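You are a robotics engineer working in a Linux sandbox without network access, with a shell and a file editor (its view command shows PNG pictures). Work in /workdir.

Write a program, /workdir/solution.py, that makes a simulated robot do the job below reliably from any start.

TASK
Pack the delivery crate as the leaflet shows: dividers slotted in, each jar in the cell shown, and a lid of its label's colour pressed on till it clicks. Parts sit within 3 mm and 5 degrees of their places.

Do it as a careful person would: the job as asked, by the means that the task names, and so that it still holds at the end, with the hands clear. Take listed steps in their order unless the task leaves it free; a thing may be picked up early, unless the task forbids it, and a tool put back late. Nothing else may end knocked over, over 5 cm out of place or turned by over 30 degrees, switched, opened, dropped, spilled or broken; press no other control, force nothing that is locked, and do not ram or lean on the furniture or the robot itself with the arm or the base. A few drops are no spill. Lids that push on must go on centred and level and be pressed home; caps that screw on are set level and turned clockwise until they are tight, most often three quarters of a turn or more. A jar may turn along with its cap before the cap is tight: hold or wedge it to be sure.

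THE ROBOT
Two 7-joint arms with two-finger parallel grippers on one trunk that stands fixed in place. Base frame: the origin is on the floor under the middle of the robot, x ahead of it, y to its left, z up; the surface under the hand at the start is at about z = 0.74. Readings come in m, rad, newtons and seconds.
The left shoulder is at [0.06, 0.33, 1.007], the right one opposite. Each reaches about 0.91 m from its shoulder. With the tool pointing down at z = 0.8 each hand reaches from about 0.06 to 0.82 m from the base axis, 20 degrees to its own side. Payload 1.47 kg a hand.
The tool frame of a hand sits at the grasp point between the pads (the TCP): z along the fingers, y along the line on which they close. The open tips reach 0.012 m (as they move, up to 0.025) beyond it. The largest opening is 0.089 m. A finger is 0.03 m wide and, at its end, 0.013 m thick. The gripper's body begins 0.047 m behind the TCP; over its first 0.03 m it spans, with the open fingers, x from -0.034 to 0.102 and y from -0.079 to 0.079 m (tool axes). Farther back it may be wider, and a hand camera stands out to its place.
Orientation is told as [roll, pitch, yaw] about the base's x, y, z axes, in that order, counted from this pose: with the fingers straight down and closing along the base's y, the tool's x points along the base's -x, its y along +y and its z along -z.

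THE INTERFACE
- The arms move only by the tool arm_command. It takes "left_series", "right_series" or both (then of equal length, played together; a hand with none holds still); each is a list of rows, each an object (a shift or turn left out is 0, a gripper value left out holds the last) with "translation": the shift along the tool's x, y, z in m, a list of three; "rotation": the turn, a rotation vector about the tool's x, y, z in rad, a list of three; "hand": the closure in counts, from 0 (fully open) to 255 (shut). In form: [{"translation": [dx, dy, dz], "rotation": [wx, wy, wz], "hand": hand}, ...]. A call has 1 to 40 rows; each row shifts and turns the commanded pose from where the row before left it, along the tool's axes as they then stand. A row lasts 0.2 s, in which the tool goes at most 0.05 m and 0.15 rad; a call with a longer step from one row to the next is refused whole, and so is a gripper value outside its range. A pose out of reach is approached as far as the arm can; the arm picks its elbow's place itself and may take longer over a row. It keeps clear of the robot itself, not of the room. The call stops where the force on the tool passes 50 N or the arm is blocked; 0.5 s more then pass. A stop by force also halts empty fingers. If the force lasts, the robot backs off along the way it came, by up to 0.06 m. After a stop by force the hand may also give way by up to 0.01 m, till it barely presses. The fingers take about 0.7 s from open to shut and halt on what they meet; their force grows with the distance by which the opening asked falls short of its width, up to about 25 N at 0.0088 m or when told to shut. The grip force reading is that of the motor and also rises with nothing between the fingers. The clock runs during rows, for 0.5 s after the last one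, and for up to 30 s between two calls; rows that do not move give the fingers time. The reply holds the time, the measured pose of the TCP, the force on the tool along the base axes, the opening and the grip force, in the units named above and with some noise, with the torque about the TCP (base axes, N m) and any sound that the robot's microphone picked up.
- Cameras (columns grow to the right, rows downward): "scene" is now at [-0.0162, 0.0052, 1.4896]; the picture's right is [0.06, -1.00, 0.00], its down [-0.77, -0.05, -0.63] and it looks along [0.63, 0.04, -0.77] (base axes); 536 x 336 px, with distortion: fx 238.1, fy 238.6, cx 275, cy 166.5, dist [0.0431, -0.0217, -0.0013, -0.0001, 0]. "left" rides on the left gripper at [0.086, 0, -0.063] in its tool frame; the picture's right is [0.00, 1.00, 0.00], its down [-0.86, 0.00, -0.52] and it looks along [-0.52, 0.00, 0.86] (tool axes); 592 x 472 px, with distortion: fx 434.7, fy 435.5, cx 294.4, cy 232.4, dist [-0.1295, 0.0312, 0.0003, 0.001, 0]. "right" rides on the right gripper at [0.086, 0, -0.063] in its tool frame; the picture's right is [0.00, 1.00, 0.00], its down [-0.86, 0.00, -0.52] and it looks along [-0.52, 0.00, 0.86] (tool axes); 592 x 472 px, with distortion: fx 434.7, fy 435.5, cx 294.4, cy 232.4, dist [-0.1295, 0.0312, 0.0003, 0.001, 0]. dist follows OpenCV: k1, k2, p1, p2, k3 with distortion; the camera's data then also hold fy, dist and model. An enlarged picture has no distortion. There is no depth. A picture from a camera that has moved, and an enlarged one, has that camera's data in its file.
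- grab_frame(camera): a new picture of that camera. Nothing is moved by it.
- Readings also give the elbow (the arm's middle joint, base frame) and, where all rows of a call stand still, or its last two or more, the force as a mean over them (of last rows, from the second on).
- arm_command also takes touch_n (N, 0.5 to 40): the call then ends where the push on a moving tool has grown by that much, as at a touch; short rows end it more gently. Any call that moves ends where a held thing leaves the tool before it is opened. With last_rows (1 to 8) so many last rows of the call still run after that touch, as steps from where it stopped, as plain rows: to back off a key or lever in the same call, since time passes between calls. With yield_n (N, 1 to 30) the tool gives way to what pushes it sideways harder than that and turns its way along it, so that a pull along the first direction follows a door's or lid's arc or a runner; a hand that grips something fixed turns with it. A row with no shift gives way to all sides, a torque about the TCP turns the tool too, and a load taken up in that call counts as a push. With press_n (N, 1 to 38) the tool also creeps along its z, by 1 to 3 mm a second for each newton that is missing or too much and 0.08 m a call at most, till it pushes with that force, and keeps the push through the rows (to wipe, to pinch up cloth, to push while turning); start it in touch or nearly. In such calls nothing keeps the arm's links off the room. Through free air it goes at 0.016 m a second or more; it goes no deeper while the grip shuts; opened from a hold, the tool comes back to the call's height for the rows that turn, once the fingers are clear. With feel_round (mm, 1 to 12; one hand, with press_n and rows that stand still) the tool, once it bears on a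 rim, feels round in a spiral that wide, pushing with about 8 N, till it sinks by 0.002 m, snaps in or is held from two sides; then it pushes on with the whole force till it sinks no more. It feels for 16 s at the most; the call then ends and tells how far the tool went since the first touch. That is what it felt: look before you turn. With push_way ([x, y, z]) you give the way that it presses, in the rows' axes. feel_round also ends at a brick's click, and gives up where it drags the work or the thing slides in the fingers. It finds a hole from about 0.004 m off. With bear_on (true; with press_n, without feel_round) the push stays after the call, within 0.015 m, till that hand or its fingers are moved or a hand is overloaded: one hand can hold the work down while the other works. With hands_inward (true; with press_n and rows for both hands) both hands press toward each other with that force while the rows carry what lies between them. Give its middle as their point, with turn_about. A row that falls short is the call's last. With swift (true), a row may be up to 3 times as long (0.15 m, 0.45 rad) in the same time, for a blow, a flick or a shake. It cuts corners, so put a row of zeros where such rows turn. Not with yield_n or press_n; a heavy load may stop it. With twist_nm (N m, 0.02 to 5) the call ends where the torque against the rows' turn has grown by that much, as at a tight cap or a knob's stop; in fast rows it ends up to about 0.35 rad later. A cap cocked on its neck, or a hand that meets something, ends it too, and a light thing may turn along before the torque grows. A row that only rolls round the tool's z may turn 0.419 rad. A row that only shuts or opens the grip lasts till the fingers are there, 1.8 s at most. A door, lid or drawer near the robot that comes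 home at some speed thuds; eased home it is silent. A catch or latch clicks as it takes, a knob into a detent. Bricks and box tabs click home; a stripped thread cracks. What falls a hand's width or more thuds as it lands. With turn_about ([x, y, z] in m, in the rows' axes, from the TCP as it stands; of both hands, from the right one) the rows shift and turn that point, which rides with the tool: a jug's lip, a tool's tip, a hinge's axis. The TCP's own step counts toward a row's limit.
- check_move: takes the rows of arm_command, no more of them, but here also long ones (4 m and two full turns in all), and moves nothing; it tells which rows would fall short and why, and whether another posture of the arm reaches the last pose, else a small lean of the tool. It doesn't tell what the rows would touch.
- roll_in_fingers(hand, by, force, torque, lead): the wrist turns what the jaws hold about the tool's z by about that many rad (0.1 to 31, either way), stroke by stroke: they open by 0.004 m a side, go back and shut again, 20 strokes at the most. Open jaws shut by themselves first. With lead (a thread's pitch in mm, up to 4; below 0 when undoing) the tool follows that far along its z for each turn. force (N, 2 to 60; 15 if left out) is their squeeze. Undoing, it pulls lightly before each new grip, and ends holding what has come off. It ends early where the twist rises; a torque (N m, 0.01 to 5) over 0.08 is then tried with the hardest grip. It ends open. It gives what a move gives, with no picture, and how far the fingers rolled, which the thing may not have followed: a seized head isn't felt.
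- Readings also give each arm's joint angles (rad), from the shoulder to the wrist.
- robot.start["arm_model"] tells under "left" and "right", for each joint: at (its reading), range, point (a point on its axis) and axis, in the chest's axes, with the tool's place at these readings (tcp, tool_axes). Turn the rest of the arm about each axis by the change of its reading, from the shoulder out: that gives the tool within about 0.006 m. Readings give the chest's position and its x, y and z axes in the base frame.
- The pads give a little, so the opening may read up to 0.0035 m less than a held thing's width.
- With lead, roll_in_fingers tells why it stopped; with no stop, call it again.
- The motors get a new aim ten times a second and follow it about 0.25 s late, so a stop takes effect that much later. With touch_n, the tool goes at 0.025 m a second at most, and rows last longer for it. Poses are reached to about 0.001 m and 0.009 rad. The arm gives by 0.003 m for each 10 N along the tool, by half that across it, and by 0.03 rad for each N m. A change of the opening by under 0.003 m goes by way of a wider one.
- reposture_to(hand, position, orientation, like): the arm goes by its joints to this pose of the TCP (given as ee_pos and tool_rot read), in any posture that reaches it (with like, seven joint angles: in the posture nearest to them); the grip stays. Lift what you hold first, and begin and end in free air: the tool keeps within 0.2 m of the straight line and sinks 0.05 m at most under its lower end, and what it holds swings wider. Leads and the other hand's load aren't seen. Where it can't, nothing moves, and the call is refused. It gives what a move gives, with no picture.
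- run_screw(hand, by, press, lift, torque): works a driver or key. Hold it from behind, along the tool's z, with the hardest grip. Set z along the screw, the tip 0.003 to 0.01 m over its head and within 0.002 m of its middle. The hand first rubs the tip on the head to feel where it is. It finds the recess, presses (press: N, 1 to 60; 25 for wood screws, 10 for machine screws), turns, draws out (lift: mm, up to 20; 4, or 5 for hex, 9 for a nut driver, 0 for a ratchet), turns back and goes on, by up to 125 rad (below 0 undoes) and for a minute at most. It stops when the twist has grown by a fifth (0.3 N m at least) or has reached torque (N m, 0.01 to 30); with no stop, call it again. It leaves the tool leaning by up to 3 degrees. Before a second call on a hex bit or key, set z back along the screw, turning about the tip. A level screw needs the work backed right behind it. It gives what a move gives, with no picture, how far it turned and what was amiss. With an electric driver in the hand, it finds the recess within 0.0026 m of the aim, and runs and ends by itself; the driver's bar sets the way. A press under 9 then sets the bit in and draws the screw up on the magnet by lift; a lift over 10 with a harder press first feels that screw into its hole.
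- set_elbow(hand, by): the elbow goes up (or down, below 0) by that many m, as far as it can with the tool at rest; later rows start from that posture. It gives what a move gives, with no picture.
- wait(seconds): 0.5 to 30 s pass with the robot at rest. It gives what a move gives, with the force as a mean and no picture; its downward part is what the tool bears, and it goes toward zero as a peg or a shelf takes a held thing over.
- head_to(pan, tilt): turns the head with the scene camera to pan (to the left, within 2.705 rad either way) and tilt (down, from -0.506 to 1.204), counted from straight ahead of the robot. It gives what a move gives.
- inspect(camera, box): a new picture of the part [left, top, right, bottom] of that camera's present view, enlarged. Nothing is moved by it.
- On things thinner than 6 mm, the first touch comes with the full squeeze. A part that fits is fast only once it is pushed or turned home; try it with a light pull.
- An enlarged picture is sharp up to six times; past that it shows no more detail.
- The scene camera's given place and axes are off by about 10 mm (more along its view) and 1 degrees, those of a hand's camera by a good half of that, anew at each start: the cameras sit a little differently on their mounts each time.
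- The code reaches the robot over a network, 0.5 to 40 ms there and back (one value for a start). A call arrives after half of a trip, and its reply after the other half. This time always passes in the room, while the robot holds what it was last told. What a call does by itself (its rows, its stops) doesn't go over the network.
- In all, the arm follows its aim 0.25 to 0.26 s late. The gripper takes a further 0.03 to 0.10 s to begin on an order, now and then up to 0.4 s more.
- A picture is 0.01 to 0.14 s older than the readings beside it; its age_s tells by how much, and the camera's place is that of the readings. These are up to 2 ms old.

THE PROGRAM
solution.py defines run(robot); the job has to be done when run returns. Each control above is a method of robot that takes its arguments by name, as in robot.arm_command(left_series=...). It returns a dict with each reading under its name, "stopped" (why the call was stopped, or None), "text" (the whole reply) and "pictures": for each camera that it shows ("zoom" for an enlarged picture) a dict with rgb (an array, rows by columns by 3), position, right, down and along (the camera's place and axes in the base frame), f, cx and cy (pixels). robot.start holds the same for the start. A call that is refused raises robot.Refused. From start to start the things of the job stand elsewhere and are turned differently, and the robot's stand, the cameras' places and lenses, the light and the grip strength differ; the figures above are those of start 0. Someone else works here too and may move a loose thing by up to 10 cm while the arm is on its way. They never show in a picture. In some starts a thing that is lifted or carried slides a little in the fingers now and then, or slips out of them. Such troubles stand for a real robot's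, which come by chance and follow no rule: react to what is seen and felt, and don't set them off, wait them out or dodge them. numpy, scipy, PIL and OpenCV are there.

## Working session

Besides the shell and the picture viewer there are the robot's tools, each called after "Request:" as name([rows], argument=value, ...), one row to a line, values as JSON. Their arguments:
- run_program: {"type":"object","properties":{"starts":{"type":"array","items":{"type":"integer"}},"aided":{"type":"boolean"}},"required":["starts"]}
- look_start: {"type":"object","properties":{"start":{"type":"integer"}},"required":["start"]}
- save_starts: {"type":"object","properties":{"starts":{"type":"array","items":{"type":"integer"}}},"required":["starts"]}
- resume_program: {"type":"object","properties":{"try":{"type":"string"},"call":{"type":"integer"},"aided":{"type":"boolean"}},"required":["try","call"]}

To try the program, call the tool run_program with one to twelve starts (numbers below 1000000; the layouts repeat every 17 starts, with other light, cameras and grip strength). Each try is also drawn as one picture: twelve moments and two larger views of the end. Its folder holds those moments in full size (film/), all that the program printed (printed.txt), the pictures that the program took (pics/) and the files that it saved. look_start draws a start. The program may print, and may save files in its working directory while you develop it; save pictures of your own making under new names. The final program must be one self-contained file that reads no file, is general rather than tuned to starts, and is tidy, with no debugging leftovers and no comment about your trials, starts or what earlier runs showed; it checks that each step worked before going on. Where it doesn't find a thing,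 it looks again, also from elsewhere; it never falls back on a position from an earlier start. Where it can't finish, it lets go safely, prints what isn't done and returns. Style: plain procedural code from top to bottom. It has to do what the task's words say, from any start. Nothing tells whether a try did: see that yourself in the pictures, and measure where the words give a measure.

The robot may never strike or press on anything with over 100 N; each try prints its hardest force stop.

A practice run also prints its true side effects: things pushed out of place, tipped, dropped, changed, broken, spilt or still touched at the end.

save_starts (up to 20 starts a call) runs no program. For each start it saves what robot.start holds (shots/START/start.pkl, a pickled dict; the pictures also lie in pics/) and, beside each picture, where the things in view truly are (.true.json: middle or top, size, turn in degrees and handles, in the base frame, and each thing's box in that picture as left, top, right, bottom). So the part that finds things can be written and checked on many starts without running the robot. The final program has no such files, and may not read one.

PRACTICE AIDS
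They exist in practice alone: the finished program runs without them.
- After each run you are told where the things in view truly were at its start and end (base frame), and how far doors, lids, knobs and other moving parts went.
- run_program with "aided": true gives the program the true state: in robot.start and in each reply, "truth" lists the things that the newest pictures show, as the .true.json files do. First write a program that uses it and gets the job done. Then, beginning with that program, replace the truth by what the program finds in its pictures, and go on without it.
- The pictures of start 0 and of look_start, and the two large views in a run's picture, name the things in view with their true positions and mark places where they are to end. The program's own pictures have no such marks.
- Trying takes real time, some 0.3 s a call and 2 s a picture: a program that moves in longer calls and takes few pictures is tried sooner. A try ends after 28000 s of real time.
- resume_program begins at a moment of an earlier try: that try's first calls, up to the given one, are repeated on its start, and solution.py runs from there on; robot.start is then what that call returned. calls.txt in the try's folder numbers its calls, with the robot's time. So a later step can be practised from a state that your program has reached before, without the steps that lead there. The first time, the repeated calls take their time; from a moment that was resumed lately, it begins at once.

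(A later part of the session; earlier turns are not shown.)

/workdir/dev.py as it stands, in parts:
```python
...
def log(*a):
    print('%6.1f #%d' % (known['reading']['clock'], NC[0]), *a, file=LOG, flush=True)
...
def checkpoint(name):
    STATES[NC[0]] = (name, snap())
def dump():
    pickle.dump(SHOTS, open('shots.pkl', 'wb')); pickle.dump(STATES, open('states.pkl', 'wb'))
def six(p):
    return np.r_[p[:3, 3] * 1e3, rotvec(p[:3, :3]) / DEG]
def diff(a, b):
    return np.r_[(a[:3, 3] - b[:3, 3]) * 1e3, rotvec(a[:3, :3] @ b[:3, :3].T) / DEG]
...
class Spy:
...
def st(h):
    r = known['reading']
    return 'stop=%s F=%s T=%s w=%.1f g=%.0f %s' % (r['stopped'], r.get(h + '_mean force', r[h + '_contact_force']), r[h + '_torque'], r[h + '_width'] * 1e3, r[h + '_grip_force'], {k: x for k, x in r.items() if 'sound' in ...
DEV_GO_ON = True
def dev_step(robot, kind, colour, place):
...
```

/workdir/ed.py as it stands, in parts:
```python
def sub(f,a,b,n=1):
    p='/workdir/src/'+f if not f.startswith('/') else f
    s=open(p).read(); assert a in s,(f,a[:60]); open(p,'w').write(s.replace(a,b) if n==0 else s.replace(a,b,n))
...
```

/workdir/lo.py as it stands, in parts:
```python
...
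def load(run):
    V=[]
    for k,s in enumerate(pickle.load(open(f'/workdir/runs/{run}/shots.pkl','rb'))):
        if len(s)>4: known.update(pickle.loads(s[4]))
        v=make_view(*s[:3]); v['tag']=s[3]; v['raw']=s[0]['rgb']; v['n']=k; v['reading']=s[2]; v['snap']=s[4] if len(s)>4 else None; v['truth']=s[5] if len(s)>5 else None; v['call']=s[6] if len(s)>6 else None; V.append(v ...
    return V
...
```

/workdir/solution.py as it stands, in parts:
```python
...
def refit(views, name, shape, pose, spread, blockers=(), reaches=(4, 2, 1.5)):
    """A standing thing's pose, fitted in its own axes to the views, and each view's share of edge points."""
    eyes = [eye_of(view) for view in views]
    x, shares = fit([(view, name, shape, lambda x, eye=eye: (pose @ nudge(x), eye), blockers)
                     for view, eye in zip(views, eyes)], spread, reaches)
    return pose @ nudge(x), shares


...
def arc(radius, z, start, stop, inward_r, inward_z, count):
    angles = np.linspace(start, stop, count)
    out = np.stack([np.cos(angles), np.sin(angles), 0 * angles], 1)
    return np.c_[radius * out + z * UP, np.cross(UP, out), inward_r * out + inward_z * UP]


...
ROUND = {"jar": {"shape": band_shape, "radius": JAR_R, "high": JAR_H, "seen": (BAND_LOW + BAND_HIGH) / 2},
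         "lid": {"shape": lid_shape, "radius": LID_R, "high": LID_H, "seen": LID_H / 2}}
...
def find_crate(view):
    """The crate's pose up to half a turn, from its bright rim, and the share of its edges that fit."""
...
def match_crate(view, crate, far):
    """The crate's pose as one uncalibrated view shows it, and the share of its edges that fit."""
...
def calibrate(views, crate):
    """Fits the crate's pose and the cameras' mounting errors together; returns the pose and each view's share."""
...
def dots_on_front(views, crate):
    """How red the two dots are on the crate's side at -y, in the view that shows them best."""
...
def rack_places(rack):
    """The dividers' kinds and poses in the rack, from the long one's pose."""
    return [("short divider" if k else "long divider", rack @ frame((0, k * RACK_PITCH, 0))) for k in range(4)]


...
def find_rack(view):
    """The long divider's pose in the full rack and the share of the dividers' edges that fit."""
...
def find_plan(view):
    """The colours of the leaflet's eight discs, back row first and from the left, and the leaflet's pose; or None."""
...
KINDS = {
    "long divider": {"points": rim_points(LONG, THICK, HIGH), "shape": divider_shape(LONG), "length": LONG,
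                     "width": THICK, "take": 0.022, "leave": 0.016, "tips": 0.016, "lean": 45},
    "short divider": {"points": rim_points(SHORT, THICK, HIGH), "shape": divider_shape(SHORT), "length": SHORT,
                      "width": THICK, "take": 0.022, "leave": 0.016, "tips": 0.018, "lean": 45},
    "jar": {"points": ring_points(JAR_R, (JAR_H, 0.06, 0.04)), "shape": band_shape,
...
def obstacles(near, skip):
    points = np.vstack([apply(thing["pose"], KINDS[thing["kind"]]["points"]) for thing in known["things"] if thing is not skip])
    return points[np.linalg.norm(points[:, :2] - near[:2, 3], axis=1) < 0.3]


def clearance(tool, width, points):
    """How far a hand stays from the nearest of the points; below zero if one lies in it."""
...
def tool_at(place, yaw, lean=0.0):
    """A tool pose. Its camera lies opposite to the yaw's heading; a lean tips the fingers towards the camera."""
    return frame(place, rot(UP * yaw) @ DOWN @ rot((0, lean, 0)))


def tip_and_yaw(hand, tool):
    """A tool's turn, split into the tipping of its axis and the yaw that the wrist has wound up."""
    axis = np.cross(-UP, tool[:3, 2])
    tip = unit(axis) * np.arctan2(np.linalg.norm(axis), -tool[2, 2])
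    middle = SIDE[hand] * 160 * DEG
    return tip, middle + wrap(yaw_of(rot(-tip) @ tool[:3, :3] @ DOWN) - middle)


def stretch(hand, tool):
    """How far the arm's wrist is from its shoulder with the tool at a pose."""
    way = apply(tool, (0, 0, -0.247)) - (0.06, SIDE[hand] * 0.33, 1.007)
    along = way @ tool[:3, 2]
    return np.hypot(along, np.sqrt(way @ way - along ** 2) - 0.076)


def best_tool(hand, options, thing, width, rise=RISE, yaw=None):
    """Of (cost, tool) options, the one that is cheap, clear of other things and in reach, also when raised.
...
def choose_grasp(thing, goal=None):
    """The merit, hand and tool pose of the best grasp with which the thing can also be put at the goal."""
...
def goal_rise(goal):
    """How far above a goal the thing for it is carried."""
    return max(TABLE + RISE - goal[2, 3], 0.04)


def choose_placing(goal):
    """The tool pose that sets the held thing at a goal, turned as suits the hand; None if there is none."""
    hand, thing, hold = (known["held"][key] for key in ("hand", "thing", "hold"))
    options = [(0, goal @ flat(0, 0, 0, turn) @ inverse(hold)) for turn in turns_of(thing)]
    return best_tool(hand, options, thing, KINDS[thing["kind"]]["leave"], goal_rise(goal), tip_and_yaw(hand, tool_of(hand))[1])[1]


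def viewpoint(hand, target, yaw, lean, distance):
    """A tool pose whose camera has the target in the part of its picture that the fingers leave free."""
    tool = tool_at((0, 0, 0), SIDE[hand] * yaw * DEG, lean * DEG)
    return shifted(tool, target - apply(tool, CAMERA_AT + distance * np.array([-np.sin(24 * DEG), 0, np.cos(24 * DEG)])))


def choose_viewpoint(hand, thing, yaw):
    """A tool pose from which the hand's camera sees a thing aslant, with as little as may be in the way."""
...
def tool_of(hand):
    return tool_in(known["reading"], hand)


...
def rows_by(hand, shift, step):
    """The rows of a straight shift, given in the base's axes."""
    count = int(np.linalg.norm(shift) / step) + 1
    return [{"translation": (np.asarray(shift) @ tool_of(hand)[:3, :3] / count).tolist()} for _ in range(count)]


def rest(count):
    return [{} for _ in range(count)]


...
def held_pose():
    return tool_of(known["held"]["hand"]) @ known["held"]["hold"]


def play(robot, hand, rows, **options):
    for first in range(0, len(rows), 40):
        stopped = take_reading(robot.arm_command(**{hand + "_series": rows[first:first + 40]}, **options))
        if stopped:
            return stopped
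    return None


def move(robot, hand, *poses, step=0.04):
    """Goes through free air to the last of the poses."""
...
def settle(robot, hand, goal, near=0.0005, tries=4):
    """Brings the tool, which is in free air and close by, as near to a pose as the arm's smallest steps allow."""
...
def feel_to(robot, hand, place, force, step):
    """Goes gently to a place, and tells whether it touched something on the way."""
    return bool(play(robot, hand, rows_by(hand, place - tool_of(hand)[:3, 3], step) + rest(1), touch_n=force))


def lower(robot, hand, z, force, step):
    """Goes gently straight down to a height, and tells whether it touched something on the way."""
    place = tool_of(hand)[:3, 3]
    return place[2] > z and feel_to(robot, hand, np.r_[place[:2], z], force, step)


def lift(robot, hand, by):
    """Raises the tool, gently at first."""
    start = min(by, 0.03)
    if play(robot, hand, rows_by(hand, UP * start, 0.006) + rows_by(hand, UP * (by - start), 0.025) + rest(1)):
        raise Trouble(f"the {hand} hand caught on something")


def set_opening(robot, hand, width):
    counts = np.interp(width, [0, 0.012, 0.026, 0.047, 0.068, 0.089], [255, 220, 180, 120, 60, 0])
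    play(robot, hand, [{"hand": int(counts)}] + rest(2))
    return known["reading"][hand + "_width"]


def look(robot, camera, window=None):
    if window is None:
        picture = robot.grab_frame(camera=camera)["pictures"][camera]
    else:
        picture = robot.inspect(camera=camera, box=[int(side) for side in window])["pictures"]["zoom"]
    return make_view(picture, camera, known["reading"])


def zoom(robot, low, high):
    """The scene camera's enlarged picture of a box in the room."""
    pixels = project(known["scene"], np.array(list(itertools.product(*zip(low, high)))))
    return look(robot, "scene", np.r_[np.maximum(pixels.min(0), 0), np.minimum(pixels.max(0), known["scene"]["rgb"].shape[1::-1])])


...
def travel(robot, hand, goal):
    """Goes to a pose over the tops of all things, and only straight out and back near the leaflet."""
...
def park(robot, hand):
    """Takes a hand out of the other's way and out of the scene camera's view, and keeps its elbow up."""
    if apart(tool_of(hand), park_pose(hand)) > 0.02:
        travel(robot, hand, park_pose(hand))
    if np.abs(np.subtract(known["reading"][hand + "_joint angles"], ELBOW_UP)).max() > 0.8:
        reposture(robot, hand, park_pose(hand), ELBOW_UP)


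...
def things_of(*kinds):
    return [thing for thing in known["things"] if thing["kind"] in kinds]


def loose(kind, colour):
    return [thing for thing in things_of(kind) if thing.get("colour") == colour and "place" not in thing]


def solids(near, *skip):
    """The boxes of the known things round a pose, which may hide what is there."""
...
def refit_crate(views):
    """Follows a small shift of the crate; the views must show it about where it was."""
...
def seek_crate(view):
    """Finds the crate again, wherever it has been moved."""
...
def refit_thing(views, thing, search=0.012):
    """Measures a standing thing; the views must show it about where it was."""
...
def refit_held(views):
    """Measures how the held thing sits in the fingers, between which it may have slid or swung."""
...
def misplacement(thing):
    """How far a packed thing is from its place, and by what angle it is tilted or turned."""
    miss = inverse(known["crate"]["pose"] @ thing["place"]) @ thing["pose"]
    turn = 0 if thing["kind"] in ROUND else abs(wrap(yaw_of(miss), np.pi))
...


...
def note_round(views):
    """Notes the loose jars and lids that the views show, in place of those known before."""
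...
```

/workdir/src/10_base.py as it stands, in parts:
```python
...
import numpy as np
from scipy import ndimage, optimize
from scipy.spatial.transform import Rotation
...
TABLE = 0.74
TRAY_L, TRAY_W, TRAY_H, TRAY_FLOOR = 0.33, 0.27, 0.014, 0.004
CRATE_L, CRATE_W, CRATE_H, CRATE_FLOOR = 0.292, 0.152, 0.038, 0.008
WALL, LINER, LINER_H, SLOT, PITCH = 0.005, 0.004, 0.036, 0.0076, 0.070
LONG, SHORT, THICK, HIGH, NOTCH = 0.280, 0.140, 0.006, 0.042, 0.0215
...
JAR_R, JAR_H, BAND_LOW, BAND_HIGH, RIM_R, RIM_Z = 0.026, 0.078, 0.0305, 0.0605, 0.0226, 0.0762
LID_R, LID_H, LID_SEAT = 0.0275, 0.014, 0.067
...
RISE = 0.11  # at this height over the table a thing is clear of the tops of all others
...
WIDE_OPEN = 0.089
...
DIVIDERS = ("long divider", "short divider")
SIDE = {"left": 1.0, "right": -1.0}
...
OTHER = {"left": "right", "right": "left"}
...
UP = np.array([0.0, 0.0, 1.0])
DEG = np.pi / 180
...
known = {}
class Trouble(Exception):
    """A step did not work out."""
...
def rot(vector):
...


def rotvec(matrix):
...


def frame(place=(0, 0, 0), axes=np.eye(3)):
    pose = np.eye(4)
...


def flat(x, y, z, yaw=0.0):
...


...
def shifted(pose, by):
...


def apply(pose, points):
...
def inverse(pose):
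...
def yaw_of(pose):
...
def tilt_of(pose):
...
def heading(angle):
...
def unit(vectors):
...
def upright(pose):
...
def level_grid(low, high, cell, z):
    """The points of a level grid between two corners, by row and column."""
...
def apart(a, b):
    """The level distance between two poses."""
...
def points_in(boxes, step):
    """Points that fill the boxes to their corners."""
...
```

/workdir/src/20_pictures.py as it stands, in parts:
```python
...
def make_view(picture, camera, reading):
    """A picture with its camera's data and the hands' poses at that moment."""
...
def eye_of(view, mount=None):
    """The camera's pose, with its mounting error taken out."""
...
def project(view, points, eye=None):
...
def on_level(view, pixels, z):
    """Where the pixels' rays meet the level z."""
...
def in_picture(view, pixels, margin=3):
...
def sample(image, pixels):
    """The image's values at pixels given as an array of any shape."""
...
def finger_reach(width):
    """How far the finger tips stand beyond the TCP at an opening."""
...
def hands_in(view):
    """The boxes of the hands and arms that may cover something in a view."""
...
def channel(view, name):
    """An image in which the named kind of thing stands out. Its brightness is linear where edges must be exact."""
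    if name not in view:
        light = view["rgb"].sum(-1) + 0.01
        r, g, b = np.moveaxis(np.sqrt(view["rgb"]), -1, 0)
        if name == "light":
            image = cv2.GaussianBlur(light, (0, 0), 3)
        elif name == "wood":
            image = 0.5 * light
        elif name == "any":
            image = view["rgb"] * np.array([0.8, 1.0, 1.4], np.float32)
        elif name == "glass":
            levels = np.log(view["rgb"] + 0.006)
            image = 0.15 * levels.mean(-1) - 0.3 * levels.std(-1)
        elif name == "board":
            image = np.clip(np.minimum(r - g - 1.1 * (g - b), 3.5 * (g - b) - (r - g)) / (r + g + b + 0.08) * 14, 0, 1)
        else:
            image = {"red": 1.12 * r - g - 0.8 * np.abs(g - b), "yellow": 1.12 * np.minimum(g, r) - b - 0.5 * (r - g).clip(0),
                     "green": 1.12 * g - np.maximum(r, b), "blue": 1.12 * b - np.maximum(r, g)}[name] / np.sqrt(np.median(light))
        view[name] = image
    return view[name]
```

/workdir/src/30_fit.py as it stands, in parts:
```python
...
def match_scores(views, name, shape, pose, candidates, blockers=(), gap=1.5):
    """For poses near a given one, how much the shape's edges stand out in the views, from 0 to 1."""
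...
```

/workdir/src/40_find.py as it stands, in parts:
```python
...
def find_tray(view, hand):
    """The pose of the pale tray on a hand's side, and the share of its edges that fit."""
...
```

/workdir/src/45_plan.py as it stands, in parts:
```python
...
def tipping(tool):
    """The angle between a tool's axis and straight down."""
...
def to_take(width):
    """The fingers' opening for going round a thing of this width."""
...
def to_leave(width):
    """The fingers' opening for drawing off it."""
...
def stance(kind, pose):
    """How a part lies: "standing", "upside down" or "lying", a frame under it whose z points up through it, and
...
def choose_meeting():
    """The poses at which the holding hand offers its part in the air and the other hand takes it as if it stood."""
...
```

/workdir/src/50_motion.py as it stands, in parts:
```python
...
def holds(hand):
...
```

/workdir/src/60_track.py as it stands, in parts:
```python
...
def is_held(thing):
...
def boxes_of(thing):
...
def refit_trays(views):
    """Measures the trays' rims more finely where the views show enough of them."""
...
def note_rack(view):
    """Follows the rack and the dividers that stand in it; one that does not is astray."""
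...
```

```bash
cd /workdir && python3 - <<'E'
import sys; sys.path.insert(0,'/workdir')
from ed import *
sub('20_pictures.py','''        else:
            image = {"red": 1.12''','''        elif name.endswith(" tint"):
            image = {"red": r - g - 0.8 * np.abs(g - b), "yellow": np.minimum(g, r) - b - 0.5 * (r - g).clip(0),
                     "green": g - np.maximum(r, b), "blue": b - np.maximum(r, g)}[name.split()[0]] / (r + g + b + 0.08)
        else:
            image = {"red": 1.12''')
E
cat > src/62_stray.py <<'E'
# ---------------------------------------------------------------- finding a part that has gone astray

def covered(view, boxes):
    """Which pixels the boxes cover."""
    mask, eye = np.zeros(view["rgb"].shape[:2], np.uint8), eye_of(view)
    for one in boxes:
        corners = points_in([one], 10)
        if apply(inverse(eye), corners)[:, 2].min() > 0.01:
            cv2.fillConvexPoly(mask, cv2.convexHull(project(view, corners).round().astype(np.int32)), 1)
    return cv2.dilate(mask, np.ones((5, 5))) > 0


def evidence(view, thing):
    """How much each pixel's colour speaks for a part being there, from -1 to 1. Where other things are, it says little."""
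    colour = thing.get("colour")
    if colour is None:
        image = (channel(view, "board") - 0.25) / 0.2
    else:
        image = (channel(view, colour + " tint") - (0.12 if colour in ("red", "yellow") else 0.05)) / 0.03
    image = image.clip(-1, 1)
    for other in known["things"]:
        if other is not thing:
            alike = other["kind"] in ("leaflet", "jar") or (other["kind"] != "crate" and other.get("colour") == colour)
            cover = covered(view, boxes_of(other))
            image[cover] = image[cover].clip(-0.3, 0.2 if alike else 1)
    image[covered(view, hands_in(view))] = 0
    return image


def stray_places(views, thing):
    """The places on the table where the views show a patch of a part's colour that no known thing accounts for."""
    places, face = [], np.prod(sorted(KINDS[thing["kind"]]["size"])[1:])
    for view in views:
        patches = cv2.morphologyEx((evidence(view, thing) > 0.5).astype(np.uint8), cv2.MORPH_OPEN, np.ones((3, 3)))
        _, _, stats, middles = cv2.connectedComponentsWithStats(cv2.morphologyEx(patches, cv2.MORPH_CLOSE, np.ones((7, 7))))
        for area, place in zip(stats[1:, 4], on_level(view, middles, TABLE + 0.03)[1:]):
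            area = area * np.sum((place - eye_of(view)[:3, 3]) ** 2) / view["focal"].prod()
            if 0.06 * face < area < 1.5 * face and 0.33 < place[0] < 0.95 and abs(place[1]) < 0.68:
                places.append(flat(*place[:2], TABLE))
    return places


def skin_of(kind):
    """Points on a part's coloured surface, counted from its middle, and their outward normals scaled by area."""
    length, _, high = KINDS[kind]["size"]
    if kind in DIVIDERS:
        grid = level_grid((0.007 - length / 2, 0.0035 - high / 2), (length / 2, high / 2), 0.007, 0)[:, ::2].reshape(-1, 3)
        faces = [(grid[:, [0, 2, 1]] + (0, s * THICK / 2, 0), (0, s * 0.014 * 0.007, 0)) for s in (-1, 1)]
        faces += [(grid[:int(length / 0.014 + 0.5)] * (1, 0, 0) + s * UP * high / 2, s * UP * 0.014 * THICK) for s in (-1, 1)]
    else:
        ring = arc(1, 0, 0, 2 * np.pi, 0, 0, 21)[1:, :3]
        levels, deep = (np.linspace(BAND_LOW, BAND_HIGH, 9)[1::2], 0.0075) if kind == "jar" else ([LID_H / 2], LID_H)
        faces = [(ring * length / 2 + UP * (z - high / 2), ring * deep * length * np.pi / 20) for z in levels]
        if kind == "lid":
            faces += [(ring * LID_R * share ** 0.5 + s * UP * high / 2, s * UP * np.pi * LID_R ** 2 / 40)
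                      for share in (0.25, 0.75) for s in (-1, 1)]
    return np.vstack([points for points, _ in faces]), np.vstack([np.broadcast_to(normal, points.shape) for points, normal in faces])


def rough_pose(views, thing):
    """The pose, any way round, in which a part covers most of its colour: the best of a crowd of guesses that narrows down."""
    points, normals = skin_of(thing["kind"])
    images, chance = [evidence(view, thing) for view in views], np.random.default_rng(0)
    places = chance.uniform((-0.06, -0.06, 0), (0.06, 0.06, 0.1), (6000, 3)) + (*thing["pose"][:2, 3], TABLE)
    turns = Rotation.random(len(places), chance)
    for spread in np.geomspace(0.012, 0.0006, 14):
        axes, score = turns.as_matrix(), 0
        skin = points @ axes.transpose(0, 2, 1) + places[:, None]
        for view, image in zip(views, images):
            shown = (np.einsum("kij,ki->kj", axes, unit(eye_of(view)[:3, 3] - places)) @ normals.T).clip(0)
            pixels = project(view, skin)
            score += (shown * in_picture(view, pixels) * sample(cv2.GaussianBlur(image, (0, 0), 400 * spread), pixels)).sum(1)
        best = np.argsort(-score + (skin[..., 2].min(1) < TABLE - 0.004))[:100]
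        chosen, stir = np.repeat(best, 12), spread * (np.arange(1200) % 12 > 0)[:, None]
        places = places[chosen] + stir * chance.normal(size=(1200, 3))
        turns = Rotation.from_rotvec(30 * stir * chance.normal(size=(1200, 3))) * turns[chosen]
    return frame(places[0], turns[0].as_matrix()) @ frame(-UP * KINDS[thing["kind"]]["size"][2] / 2)


def find_stray(views, thing):
    """Measures a part that lies any way round near its last pose."""
    kind, rough = thing["kind"], rough_pose(views, thing)
    name, shape, blockers = thing.get("colour", "any"), KINDS[kind]["shape"], solids(rough, thing)
    middle = frame(UP * (ROUND[kind]["seen"] if kind in ROUND else HIGH / 2))
    tries = []
    for turn in (0, np.pi):
        pose = rough @ middle @ frame(axes=rot((turn, 0, 0))) @ inverse(middle)
        pose, shares = refit(views, name, shape, pose, [0.003] * 3 + [0.1] * 3, blockers, (8, 6, 4, 2, 1.5), pose @ middle)
        # Which end is up shows in a divider's notches, a jar's rim and a lid's hollow.
        if kind == "lid":
            sign = -np.sign(pose[2, 2]) * (0.15 - match_scores(views, "wood", hollow_shape, pose, [pose])[0]) * -1
        elif kind == "jar":
            sign = match_scores(views, "glass", jar_shape, pose, [pose], blockers + KINDS[kind]["boxes"](pose)[:0], 1.2)[0]
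        else:
            sign = np.mean(shares)
        log('  stray', kind, six(pose), np.array(shares), '%.2f' % sign)  #dev
        tries.append((sign, np.mean(shares), pose))
    _, share, pose = max(tries, key=lambda one: one[0])
    if share < 0.3:
        raise Trouble(f"the {kind} is not to be found")
    thing["pose"] = pose


E
cat > src/65_survey.py <<'E'
# ---------------------------------------------------------------- looking round

def middle_zoom(robot, y=0.0):
    return zoom(robot, (0.33, y - 0.27, TABLE), (0.80, y + 0.27, TABLE + 0.04))


def side_zoom(robot, hand):
    return zoom(robot, (0.38, 0.0, TABLE), (0.95, SIDE[hand] * 0.65, TABLE + 0.06))


def close_zoom(robot, pose):
    return zoom(robot, pose[:3, 3] - (0.12, 0.165, 0), pose[:3, 3] + (0.1, 0.165, 0.12))


def crate_zoom(robot):
    return close_zoom(robot, known["crate"]["pose"])


def look_from(robot, hand, tool):
    """The picture of an empty hand's camera from a tool pose."""
    if known["reading"][hand + "_width"] < WIDE_OPEN - 0.005:
        set_opening(robot, hand, WIDE_OPEN)
    travel(robot, hand, tool)
    return look(robot, hand)


def measure_crate(robot, attempt):
    """Finds the crate and which way it faces, and sets the cameras right by looking at it from several sides."""
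    known['tag'] = 'zc'  #dev
    aside = (0, -0.12, 0.12)[attempt % 3]
    first = middle_zoom(robot, aside)
    crate, share = find_crate(first)
    if share < 0.6:
        raise Trouble("the crate is not in sight")
    views = []
    known['tag'] = 'cal'  #dev
    for hand in SIDE:
        for yaw, lean, distance, x, y in ((90, 0, 0.33, 0, 0.03), (180, 0, 0.28, 0.045, -0.03), (180, 0, 0.28, -0.045, 0.03),
                                          (270, 0, 0.33, 0, 0), (200, 30, 0.27, 0, 0)):
            tool = viewpoint(hand, crate[:3, 3] + (x, SIDE[hand] * y, CRATE_H), yaw, lean, distance)
            while stretch(hand, tool) > 0.635:
                tool = shifted(tool, (-0.007, SIDE[hand] * 0.007, 0))
            views.append(look_from(robot, hand, tool))
        park(robot, hand)
    known['tag'] = 'zc'  #dev
    views.append(middle_zoom(robot, aside))
    before, share = match_crate(first, crate, 0.012)
    if refit(views[-1:], "wood", crate_shape, before, [1e-4] * 6, reaches=(1.5,))[1][0] < 0.8 * share:
        raise Trouble("the crate was moved while it was being measured")
    crate, shares = calibrate(views, crate)
    log('cal', six(crate), np.array(shares))  #dev
    if np.median(shares) < 0.7:
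        raise Trouble("the cameras do not agree about the crate")
    known["crate"]["pose"] = max((crate, crate @ flat(0, 0, 0, np.pi)), key=lambda pose: dots_on_front(views, pose))
    log('dots', dots_on_front(views, crate), dots_on_front(views, crate @ flat(0, 0, 0, np.pi)))  #dev


def read_leaflet(robot, attempt):
    """Reads from the leaflet's plan which colour goes into which cell."""
    known['tag'] = 'zf'  #dev
    if attempt == 0:
        found = find_plan(zoom(robot, (0.80, -0.30, TABLE), (0.98, 0.26, 0.98)))
    else:
        hand = "right" if attempt % 2 else "left"
        found = find_plan(look_from(robot, hand, viewpoint(hand, np.array([0.86, 0.05 * attempt - 0.15, 0.78]), 170, 52, 0.33)))
        park(robot, hand)
    if found is None:
        raise Trouble("the leaflet's plan cannot be read")
    known["plan"] = found[0]
    known["things"].append({"kind": "leaflet", "pose": found[1]})
    log('plan', found[0], six(found[1]))  #dev


def find_dividers(robot, attempt):
    """Finds the four dividers in their rack."""
    known['tag'] = 'zc'  #dev
    rack, share = find_rack(middle_zoom(robot, known["crate"]["pose"][1, 3] + (0, -0.12, 0.12)[attempt % 3]))
    log('rack', six(rack), share)  #dev
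    if share < 0.5:
        raise Trouble("the dividers are not in sight")
    known["things"] += [{"kind": kind, "pose": pose} for kind, pose in rack_places(rack) + [("rack", rack)]]


def survey(robot, attempt):
    """Finds the crate, the trays and every loose part anew; with each attempt the hands look from other places."""
    park(robot, *SIDE)
    known['tag'] = 'zc'  #dev
    views = [middle_zoom(robot, known["crate"]["pose"][1, 3])]
    seek_crate(views[0])
    if known["held"]:
        return
    note_rack(views[0])
    known["things"] = [thing for thing in known["things"] if thing["kind"] != "tray"]
    for hand in SIDE:
        known['tag'] = 'zs'  #dev
        views.append(side_zoom(robot, hand))
        tray, share = find_tray(views[-1], hand)
        log('  tray', hand, six(tray), '%.2f' % share)  #dev
        if share > 0.4:
            known["things"].append({"kind": "tray", "pose": tray})
    known['tag'] = 'side'  #dev
    for hand in SIDE:
        for x, y, yaw, lean in (((0.52, 0.36, 90, 0), (0.70, 0.30, 90, 0)), ((0.50, 0.30, 180, 0), (0.76, 0.25, 170, 50)),
                                ((0.55, 0.25, 270, 0), (0.72, 0.05, 135, 40)))[attempt % 3]:
            views.append(look_from(robot, hand, viewpoint(hand, np.array([x, SIDE[hand] * y, 0.78]), yaw, lean, 0.36)))
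        park(robot, hand)
    note_round(views)
    refit_trays(views)
    for thing in known["things"]:
        if thing.get("astray"):
            places = [place for place in stray_places(views, thing) if not tried_at(place)]
            log('  stray places', thing["kind"], *[six(place)[:2] for place in places])  #dev
            thing["pose"] = min(places, key=lambda place: apart(place, thing["pose"]), default=thing["pose"])


def tried_at(pose):
    """How often a part was sought or grasped in vain at a pose."""
    return sum(apart(pose, other) < 0.03 for other in known["tried"])


def examine(robot, hand, thing, yaw):
    """The picture of a standing thing from a hand's camera, which goes to a good place for it."""
    tool = choose_viewpoint(hand, thing, yaw)
    if tool is None:
        raise Trouble(f"the {thing['kind']} is out of reach")
    return look_from(robot, hand, tool)


def scrutinise(robot, thing):
    """Finds how a stray part lies, by looking at it from all sides that can be reached."""
    target = np.r_[thing["pose"][:2, 3], TABLE + 0.03]
    hand = "left" if target[1] > known["crate"]["pose"][1, 3] else "right"
    park(robot, *SIDE)
    known['tag'] = 'stray'  #dev
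    views = [close_zoom(robot, flat(*target[:2], TABLE))]
    for yaw in (45, 125, 205, 285):
        options = [(0.0001 * abs(lean) + 0.0001 * abs(turn), viewpoint(hand, target, yaw + turn, lean, 0.31))
                   for lean in (-8, 10, 35, 60) for turn in (0, -25, 25)]
        tool = best_tool(hand, options, None, WIDE_OPEN, rise=0)[1]
        if tool is not None:
            views.append(look_from(robot, hand, tool))
    refit_trays(views)
    find_stray(views, thing)


E
cat > src/70_take.py <<'E'
# ---------------------------------------------------------------- taking parts up

def close_on(robot, hand, thing, tool, width):
    """Shuts the fingers on a part that they were to grip with the tool at a pose, and notes how they hold it."""
    opening = set_opening(robot, hand, 0)
    log('  shut', diff(tool_of(hand), tool)[:3], st(hand))  #dev
    if not -0.004 < opening - width < 0.0015:
        raise Trouble(f"the fingers did not close on the {thing['kind']}")
    # The pads bring the part to their middle; along them it stays where it was.
    miss = inverse(tool_of(hand)) @ tool
    hold = frame(miss[:3, 3] * (1, 0, 1), rot(rotvec(miss[:3, :3]) * (0, 1, 0))) @ inverse(tool) @ thing["pose"]
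    known["held"] = {"hand": hand, "thing": thing, "hold": hold, "width": width, "from": thing["pose"]}


def grip(robot, hand, thing, tool):
    """Closes the fingers on a part that rests somewhere; one that stands gets a last look from just above."""
    width = stance(thing["kind"], thing["pose"])[2][1]
    stands = tilt_of(thing["pose"]) < 6 * DEG
    grasp, up = inverse(upright(thing["pose"])) @ tool, unit(UP - tool[2, 1] * tool[:3, 1])
    log('grasp', thing["kind"], thing.get("colour"), hand, six(tool)[:3], 'lean %.0f yaw %.0f' % (tipping(tool) / DEG, tip_and_yaw(hand, tool)[1] / DEG), 'room %.1f' % (1e3 * clearance(tool, obstacles(tool, thing), to_take(width), width)))  #dev
    travel(robot, hand, shifted(tool, up * 0.045 + UP * (RISE - 0.045)))
    set_opening(robot, hand, to_take(width))
    touched = feel_to(robot, hand, tool[:3, 3] + up * 0.045, 2, 0.005)
    if stands:
        known['tag'] = 'hover'  #dev
        if not thing.get("astray") and (thing["kind"] != "jar" or tipping(tool) < 25 * DEG):
            refit_thing([look(robot, hand)], thing, 0.006)
        thing["pose"] = upright(thing["pose"])
        tool = thing["pose"] @ grasp
    settle(robot, hand, shifted(tool, up * 0.042), 0.001, 2)
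    for short, step in ((0.012, 0.004), (0, 0.0015)):
        touched = touched or feel_to(robot, hand, tool[:3, 3] + up * short, 2, step)
    if touched and (tool_of(hand)[:3, 3] - tool[:3, 3]) @ up > 0.003:
        known["felt"].append(apply(tool_of(hand), [(0, s * (to_take(width) / 2 + 0.007), finger_reach(width)) for s in (-1, 1)]))
        raise Trouble("the fingers met something")
    close_on(robot, hand, thing, tool, width)


def drag(robot, thing):
    """Slides a part that the fingers cannot get round towards open ground, with their shut tips on its top."""
    _, base, size = stance(thing["kind"], thing["pose"])
    top, own = apply(base, UP * size[2]), apply(thing["pose"], KINDS[thing["kind"]]["points"])
    others = obstacles(base, thing)
    others = spatial.KDTree(others[others[:, 2] > own[:, 2].min() + 0.002, :2])
    ways = [0.028 * heading(angle) for angle in np.arange(0, 360, 10) * DEG]
    way = max(ways, key=lambda way: sum(np.sort(others.query((own + share * way)[:, :2])[0])[:40].mean() for share in (0.3, 0.6, 1)))
    options = [(0.008 * lean, tool_at(top + UP * 0.015 * np.sin(lean), yaw, lean) @ frame(-UP * finger_reach(0)))
               for yaw in np.arange(0, 360, 15) * DEG for lean in (0, 0.3, 0.6)]
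    (_, tool), hand = max(((best_tool(hand, options, thing, 0), hand) for hand in SIDE), key=lambda option: option[0][0])
    log('drag', thing["kind"], top, way, hand)  #dev
    if tool is None:
        raise Trouble(f"there is no way to grip the {thing['kind']}")
    travel(robot, hand, shifted(tool, UP * RISE))
    set_opening(robot, hand, 0)
    if not lower(robot, hand, tool[2, 3] + 0.01, 2, 0.005) and lower(robot, hand, tool[2, 3] - 0.02, 3, 0.001):
        play(robot, hand, rest(3) + rows_by(hand, way, 0.002), press_n=4)
        log('  dragged', diff(tool_of(hand), tool), st(hand))  #dev
        thing["pose"] = shifted(thing["pose"], way)
    lift(robot, hand, RISE)


def pick(robot, kind, colour, goal):
    """Lifts a loose part of a kind and colour: a stray one first, else the one that is easiest to put at the goal."""
    def grasp_for(thing):
        merit, hand, tool = choose_grasp(thing, goal)
        if hand is None:
            merit, hand, tool = choose_grasp(thing)
            merit = max(merit, -0.02) - 0.02
        return merit - 0.03 * tried_at(thing["pose"]), hand, tool

    thing = max(loose(kind, colour), key=lambda thing: 1 if thing.get("astray") else grasp_for(thing)[0])
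    known["tried"].append(thing["pose"])
    try:
        for _ in range(4):
            if thing.get("astray"):
                scrutinise(robot, thing)
                known["tried"].clear()
            else:
                known['tag'] = 'view'  #dev
                _, hand, tool = grasp_for(thing)
                hand = hand or ("left" if thing["pose"][1, 3] > 0 else "right")
                view = examine(robot, hand, thing, None if tool is None else tip_and_yaw(hand, tool)[1])
                refit_thing([view], thing, 0.016)
                if kind == "lid":
                    refit_trays([view])
            _, hand, tool = grasp_for(thing)
            if hand is not None:
                break
            drag(robot, thing)
        else:
            raise Trouble(f"there is no way to grip the {kind}")
        grip(robot, hand, thing, tool)
    except Trouble:
        thing["astray"] = True
        raise
    thing["astray"] = False
    lift(robot, hand, goal_rise(thing["pose"]))


def carry(robot, goal):
    """Carries the held thing to above a goal, and returns the turn with which it is to be set there."""
    tool = choose_placing(goal)
    if tool is None:
        raise Trouble("there is no room for the hand")
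    travel(robot, known["held"]["hand"], shifted(tool, UP * goal_rise(goal)))
    return inverse(goal) @ tool @ known["held"]["hold"]


def tool_for(pose):
    """The tool pose at which the held thing has a pose."""
    return pose @ inverse(known["held"]["hold"])


def let_go(robot, place=None):
    """Opens the fingers, notes the thing as packed if it has reached its place, and lifts the hand clear."""
    hand, thing, width = (known["held"][key] for key in ("hand", "thing", "width"))
    thing["pose"], known["held"] = upright(held_pose()), None
    if place is not None:
        thing["place"], thing["pose"][2, 3] = place, TABLE + place[2, 3]
    set_opening(robot, hand, to_leave(width))
    lift(robot, hand, goal_rise(thing["pose"]) + 0.005)


def set_down(robot, tool, doubt):
    """Lowers the held thing till it stands; the ground must be met within the doubt of the tool's height."""
    hand = known["held"]["hand"]
    early = lower(robot, hand, tool[2, 3] + doubt + 0.002, 2, 0.004)
    if not early:
        settle(robot, hand, shifted(tool, UP * (doubt + 0.002)))
    stands = not early and lower(robot, hand, tool[2, 3] - doubt - 0.004, 3, 0.001)
    log('  down', diff(tool_of(hand), tool), early, stands, st(hand)[-60:])  #dev
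    if not stands:
        raise Trouble("it did not come to stand where it should")


def set_aside(robot, goal):
    """Stands the held thing on a free spot of a tray, from where it can be taken to the goal with another grasp."""
    hand, thing = known["held"]["hand"], known["held"]["thing"]
    inner = level_grid((0.04 - TRAY_L / 2, 0.04 - TRAY_W / 2), (TRAY_L / 2 - 0.04, TRAY_W / 2 - 0.04), 0.015, TRAY_FLOOR)
    spots = [frame(place) for tray in things_of("tray") for place in apply(tray["pose"], inner.reshape(-1, 3))]
    rooms = [np.linalg.norm((obstacles(spot, thing) - spot[:3, 3])[:, :2], axis=1).min() for spot in spots]
    for room, spot in sorted(zip(rooms, spots), key=lambda entry: -entry[0] + 0.1 * apart(entry[1], held_pose())):
        thing["pose"] = spot
        if room > 0.04 and not tried_at(spot) and choose_placing(spot) is not None and choose_grasp(thing, goal)[1] is not None:
            log('aside', six(spot))  #dev
            known["tried"].append(spot)
            set_down(robot, tool_for(spot @ carry(robot, spot)), 0.012)
            known["tried"].clear()
            let_go(robot)
            thing["pose"][2, 3] = spot[2, 3]
            return
    raise Trouble(f"the {hand} hand finds no spot to set the {thing['kind']} down")


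def hand_over(robot):
    """Passes the held part to the other hand, so that it hangs the right way up."""
    giver, thing, given = (known["held"][key] for key in ("hand", "thing", "width"))
    taker, width, origin = OTHER[giver], KINDS[thing["kind"]]["size"][1], known["held"]["from"]
    offering, taking = choose_meeting()
    if offering is None:
        raise Trouble(f"the {thing['kind']} cannot be passed to the other hand")
    log('meet', giver, six(offering), six(taking))  #dev
    travel(robot, giver, frame(offering[:3, 3], tool_of(giver)[:3, :3]))
    move(robot, giver, offering, step=0.025)
    grasp = inverse(offering @ known["held"]["hold"]) @ taking
    set_opening(robot, taker, WIDE_OPEN)
    move(robot, taker, taking @ frame(-UP * 0.11))
    known['tag'] = 'meet'  #dev
    refit_held([look(robot, hand) for hand in SIDE])
    thing["pose"] = held_pose()
    taking = thing["pose"] @ grasp
    set_opening(robot, taker, to_take(width) + 0.004)
    move(robot, taker, taking @ frame(-UP * 0.045), step=0.02)
    settle(robot, taker, taking @ frame(-UP * 0.045), 0.001, 2)
    try:
        if feel_to(robot, taker, taking[:3, 3], 2, 0.003):
            raise Trouble("the hands met")
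        close_on(robot, taker, thing, taking, width)
    finally:
        leaving = giver if holds(taker) else taker
        set_opening(robot, leaving, to_take(given if holds(taker) else width))
        move(robot, leaving, tool_of(leaving) @ frame(-UP * 0.1), step=0.01)
        park(robot, leaving)
    known["held"]["from"] = origin


E
cat > src/75_put.py <<'E'
# ---------------------------------------------------------------- putting parts in their places

def slot_in(robot, place, again):
    """Lowers the held divider into its slots; where it catches, it is measured again and tried a little aside."""
    hand, thing, crate = known["held"]["hand"], known["held"]["thing"], known["crate"]
    along = 0.0
    for attempt, aside in enumerate((0, 0, 0.0005, -0.0005, 0.001, -0.001)):
        if attempt or again:
            # Over the crate's far half the scene camera sees it side-on.
            show = shifted(crate["pose"], (0.03, 0, 0.06))
            lower(robot, hand, tool_for(show @ carry(robot, show))[2, 3], 2, 0.005)
            known['tag'] = 'faceon'  #dev
            refit_held([look(robot, hand), crate_zoom(robot)])
            lift(robot, hand, 0.05)
        turn = carry(robot, crate["pose"] @ place)
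        entry = (CRATE_H - CRATE_FLOOR if thing["kind"] == "long divider" else HIGH) + 0.0025
        feel_to(robot, hand, tool_for(crate["pose"] @ place @ turn)[:3, 3] + UP * (entry + 0.008), 2, 0.005)
        known['tag'] = 'over'  #dev
        refit_crate([look(robot, hand), crate_zoom(robot)])
        # A short divider has to meet the long one's notch as well as its own slots.
        towards = sum(((inverse(crate["pose"]) @ other["pose"])[:3, 3] * (0.4, 0.4, 0)
                       for other in things_of("long divider") if other is not thing), np.zeros(3))
        tool = tool_for(crate["pose"] @ shifted(place, towards.clip(-0.0004, 0.0004)) @ turn @ frame((along, aside, 0)))
        settle(robot, hand, shifted(tool, UP * entry))
        log('  try', along, aside, diff(tool_of(hand), tool))  #dev
        for height, force in ((0.038, 2), (0.024, 2.5), (0.016, 2.5), (0.005, 4)):
            caught = all(lower(robot, hand, tool[2, 3] + height, force, 0.0012) for _ in range(2))
            play(robot, hand, rest(4))
            twist = known["reading"][hand + "_torque"] @ held_pose()[:3, 1]
            log('   at', height, diff(tool_of(hand), tool)[:3], caught, '%.2f' % twist, st(hand)[10:45])  #dev
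            if caught or abs(twist) > 0.12:
                along += 0.0005 * np.sign(twist) * (abs(twist) > 0.12)
                break
        else:
            stands = lower(robot, hand, tool[2, 3] - 0.012, 6, 0.001)
            log('   floor', diff(tool_of(hand), tool)[:3], stands)  #dev
            if stands and tool_of(hand)[2, 3] < tool[2, 3] + 0.003:
                return let_go(robot, place)
        lift(robot, hand, tool[2, 3] + 0.1 - tool_of(hand)[2, 3])
    raise Trouble("the divider did not go into its slots")


def stand_in(robot, place):
    """Stands the held jar in the middle of its cell."""
    hand, crate = known["held"]["hand"], known["crate"]
    turn = carry(robot, crate["pose"] @ place)
    known['tag'] = 'over'  #dev
    views = [crate_zoom(robot), look(robot, hand)]
    refit_held(views)
    refit_crate(views)
    tool = tool_for(crate["pose"] @ place @ turn)
    settle(robot, hand, shifted(tool, UP * 0.09), 0.001, 2)
    set_down(robot, tool, 0.005)
    let_go(robot, place)


def press_on(robot, place):
    """Sets the held lid level on the middle of its jar and presses it home."""
    hand, jar, seat = known["held"]["hand"], jar_under(place), frame(UP * LID_SEAT)
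    turn = carry(robot, jar["pose"] @ seat)
    known['tag'] = 'over'  #dev
    views = [look(robot, hand), crate_zoom(robot)]
    refit_held(views[:1])
    refit_crate(views)
    refit_thing(views, jar, 0.007)
    tool = tool_for(jar["pose"] @ seat @ turn)
    settle(robot, hand, shifted(tool, UP * 0.03), 0.001, 1)
    if lower(robot, hand, tool[2, 3] + 0.017, 2, 0.003):
        raise Trouble("something is in the lid's way")
    settle(robot, hand, shifted(tool, UP * 0.016))
    known["heard"] = ""
    for force in (2, 12, 24):
        lower(robot, hand, tool[2, 3] - 0.012, 4 if "snap" in known["heard"] else force, 0.001)
        log('  press', force, diff(tool_of(hand), tool), st(hand)[-60:])  #dev
        if force > 2 and "snap" in known["heard"]:
            return let_go(robot, place)
        if tool_of(hand)[2, 3] > tool[2, 3] + 0.006:
            break
    raise Trouble("the lid did not click")


def jar_under(place):
    return next(jar for jar in things_of("jar") if "place" in jar and apart(jar["place"], place) < 0.01)


def confirm(robot, hand, thing):
    """Measures a packed part in its place; a jar that is not well within its limits is eased over."""
    for last in (False, False, True):
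        known['tag'] = 'after'  #dev
        views = [examine(robot, hand, thing, tip_and_yaw(hand, tool_of(hand))[1]), crate_zoom(robot)]
        refit_crate(views)
        refit_thing(views, thing)
        far, angle = misplacement(thing)
        log('PLACED', thing["kind"], thing.get("colour"), six(inverse(known["crate"]["pose"] @ thing["place"]) @ thing["pose"])[:5], '%.1f %.1f' % (far * 1e3, angle / DEG))  #dev
        if far < (0.003 if last or thing["kind"] in DIVIDERS else 0.002) and angle < 3 * DEG:
            return
        goal = known["crate"]["pose"] @ thing["place"]
        _, hand, tool = choose_grasp(thing, goal)
        if last or hand is None or thing["kind"] in DIVIDERS:
            break
        grip(robot, hand, thing, tool)
        lift(robot, hand, 0.005)
        set_down(robot, tool_for(flat(*goal[:3, 3], yaw_of(held_pose()))), 0.003)
        let_go(robot, thing["place"])
    raise Trouble(f"the {thing['kind']} does not sit in its place")


E
rm src/70_steps.py
cat > src/80_run.py <<'E'
# ---------------------------------------------------------------- the job

def back_off(robot):
    """After a step that failed, opens empty fingers that are shut and lifts the hands over everything."""
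    for hand in SIDE:
        lowest = apply(held_pose(), KINDS[known["held"]["thing"]["kind"]]["points"])[:, 2].min() if holds(hand) else tool_of(hand)[2, 3] - 0.025
        if not holds(hand) and known["reading"][hand + "_grip_force"] > 10:
            set_opening(robot, hand, known["reading"][hand + "_width"] + 0.012)
        if lowest < TABLE + RISE - 0.01:
            lift(robot, hand, TABLE + RISE - lowest)


def keep_trying(robot, step, tries):
    """Does a step till it works; it is told how often it has failed."""
    for attempt in range(tries):
        try:
            if attempt:
                back_off(robot)
            return step(robot, attempt)
        except Trouble as trouble:
            log('TROUBLE', trouble, known["reading"]["stopped"], known["heard"][-20:])  #dev
            reason = trouble
    raise reason


def fetch(robot, kind, colour, goal):
    """Gets a part into a hand that holds it the right way for putting it at the goal."""
    for _ in range(5):
        if not known["held"]:
            pick(robot, kind, colour, goal)
        if choose_placing(goal) is not None:
            return
        if tipping(tool_for(goal)) > 70 * DEG:
            hand_over(robot)
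        elif kind in ROUND:
            set_aside(robot, goal)
        else:
            break
    raise Trouble("no grasp reaches its place")


def pack(robot, attempt, kind, colour, place):
    """Brings one part to its place in the crate and makes sure that it sits there."""
    thing = next((thing for thing in things_of(kind) if thing.get("place") is place), None)
    if thing is None and not loose(kind, colour) and attempt > 2:
        known["things"].append({"kind": kind, "colour": colour, "pose": known["crate"]["pose"], "astray": True})
    if attempt:
        survey(robot, attempt - 1)
    if thing is None or is_held(thing):
        if not known["held"] and not loose(kind, colour):
            raise Trouble(f"no loose {kind} for it is in sight")
        fetch(robot, kind, colour, known["crate"]["pose"] @ place)
        known["hand"], thing = known["held"]["hand"], known["held"]["thing"]
        if kind in DIVIDERS:
            slot_in(robot, place, attempt > 0)
        elif kind == "jar" or "place" in thing:
            stand_in(robot, place)
        else:
            press_on(robot, place)
    confirm(robot, known["hand"], thing)
    known.update(tried=[], felt=[])


def leaflet_steps():
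    """The parts in the leaflet's order, as (name, kind, colour, place in the crate)."""
    steps = [("the long divider", "long divider", None, flat(0, 0, CRATE_FLOOR))]
    steps += [(f"short divider {k + 1}", "short divider", None, flat((k - 1) * PITCH, 0, CRATE_FLOOR, np.pi / 2)) for k in range(3)]
    for row, name in enumerate(("back", "front")):
        cells = [(known["plan"][4 * row + k], flat((k - 1.5) * PITCH, (0.5 - row) * PITCH, CRATE_FLOOR)) for k in range(4)]
        # Each hand begins with the cell farthest from it: the jars come from the left, the lids from the right.
        cells.sort(key=lambda cell: (known["crate"]["pose"] @ cell[1])[1, 3])
        steps += [(f"the {name} row's {colour} jar", "jar", colour, place) for colour, place in cells]
        steps += [(f"the {name} row's {colour} lid", "lid", colour, shifted(place, UP * LID_SEAT)) for colour, place in cells[::-1]]
    return steps


def check_all(robot, attempt):
    """Looks over the packed crate once more, and sees to every lid that is not plainly in its place."""
    park(robot, *SIDE)
    known['tag'] = 'end'  #dev
    seek_crate(middle_zoom(robot, known["crate"]["pose"][1, 3]))
    view = crate_zoom(robot)
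    refit_crate([view])
    lids = [lid for lid in things_of("lid") if "place" in lid]
    for lid in lids:
        refit_thing([view], lid)
        log('FINAL', lid["colour"], six(inverse(known["crate"]["pose"] @ lid["place"]) @ lid["pose"])[:3])  #dev
    for lid in lids:
        if misplacement(lid)[0] > 0.0022:
            confirm(robot, known["hand"], lid)


def withdraw(robot, attempt):
    """Puts back what is still held and parks both hands."""
    back_off(robot)
    if known["held"]:
        hand, origin = known["held"]["hand"], known["held"]["from"]
        if attempt == 0:
            origin = origin @ carry(robot, origin)
        lower(robot, hand, tool_for(origin)[2, 3] - 0.02, 3, 0.002)
        let_go(robot)
    park(robot, *SIDE)


def run(robot):
    robot = Spy(robot)  #dev
    crate = {"kind": "crate", "pose": np.eye(4)}
    known.update(reading=robot.start, heard="", held=None, hand="right", crate=crate, things=[crate], tried=[], felt=[],
                 offset={hand: np.zeros(6) for hand in SIDE}, mount={camera: np.zeros(6) for camera in ("left", "right", "scene")})
    for camera in known["mount"]:
        known["scene"] = make_view(robot.start["pictures"][camera], camera, robot.start)
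    to_do = ["the dividers", "the jars", "the lids"]
    try:
        keep_trying(robot, withdraw, 2)
        for step in (measure_crate, read_leaflet, find_dividers, survey):
            keep_trying(robot, step, 5)
        steps = leaflet_steps()
        to_do = [step[0] for step in steps] + ["the last check"]
        for _, kind, colour, place in steps:
            checkpoint(len(to_do))  #dev
            keep_trying(robot, functools.partial(pack, kind=kind, colour=colour, place=place), 7)
            to_do.pop(0)
        keep_trying(robot, check_all, 3)
        print("The crate is packed.")
    except Trouble as trouble:
        print(f"Stopped because {trouble}. Not done: {', '.join(to_do)}.")
    finally:  #dev
        dump()  #dev
    try:
        keep_trying(robot, withdraw, 3)
    except Trouble as trouble:
        print(f"The hands are not parked because {trouble}.")
E
python3 - <<'E'
import sys; sys.path.insert(0,'/workdir')
from ed import *
sub('10_base.py','import ndimage, optimize','import ndimage, optimize, spatial')
s=open('/workdir/dev.py').read(); open('/workdir/dev.py','w').write(s[:s.index('DEV_GO_ON')])
E
./build.sh && python3 -m pyflakes solution.py 2>&1 | head
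cat > t34.py <<'E'
from lo import *
# survey perception on saved first surveys
for run,S in pickle.load(open('tmp/surv.pkl','rb')).items():
    known.update(pickle.loads(S[1][4])); known['felt']=[]; V=[make_view(*s[:3]) for s in S[:-1]]
    print(run); t=time.time()
    r,sh=find_rack(V[0]); known['things'].append({'kind':'rack','pose':r}); print(' rack',six(r),sh)
    for v,h in zip(V[1:3],SIDE):
        tr,sh=find_tray(v,h); print(' tray',h,six(tr),'%.2f'%sh); known['things'].append({'kind':'tray','pose':tr})
    L=[]; log=lambda *a:L.append(a)
    note_rack(V[0]); note_round(V); refit_trays(V)
    print('  ',[(a[1][0],a[2][0],a[3]) for a in L if a[0]=='  found']); print('  ',[a[1:] for a in L if a[0]=='  tray'])
    print('  ',len(things_of('jar')),len(things_of('lid')),[t.get('astray') for t in things_of(*DIVIDERS)],'%.0fs'%(time.time()-t))
E
python3 t34.py
```

```text
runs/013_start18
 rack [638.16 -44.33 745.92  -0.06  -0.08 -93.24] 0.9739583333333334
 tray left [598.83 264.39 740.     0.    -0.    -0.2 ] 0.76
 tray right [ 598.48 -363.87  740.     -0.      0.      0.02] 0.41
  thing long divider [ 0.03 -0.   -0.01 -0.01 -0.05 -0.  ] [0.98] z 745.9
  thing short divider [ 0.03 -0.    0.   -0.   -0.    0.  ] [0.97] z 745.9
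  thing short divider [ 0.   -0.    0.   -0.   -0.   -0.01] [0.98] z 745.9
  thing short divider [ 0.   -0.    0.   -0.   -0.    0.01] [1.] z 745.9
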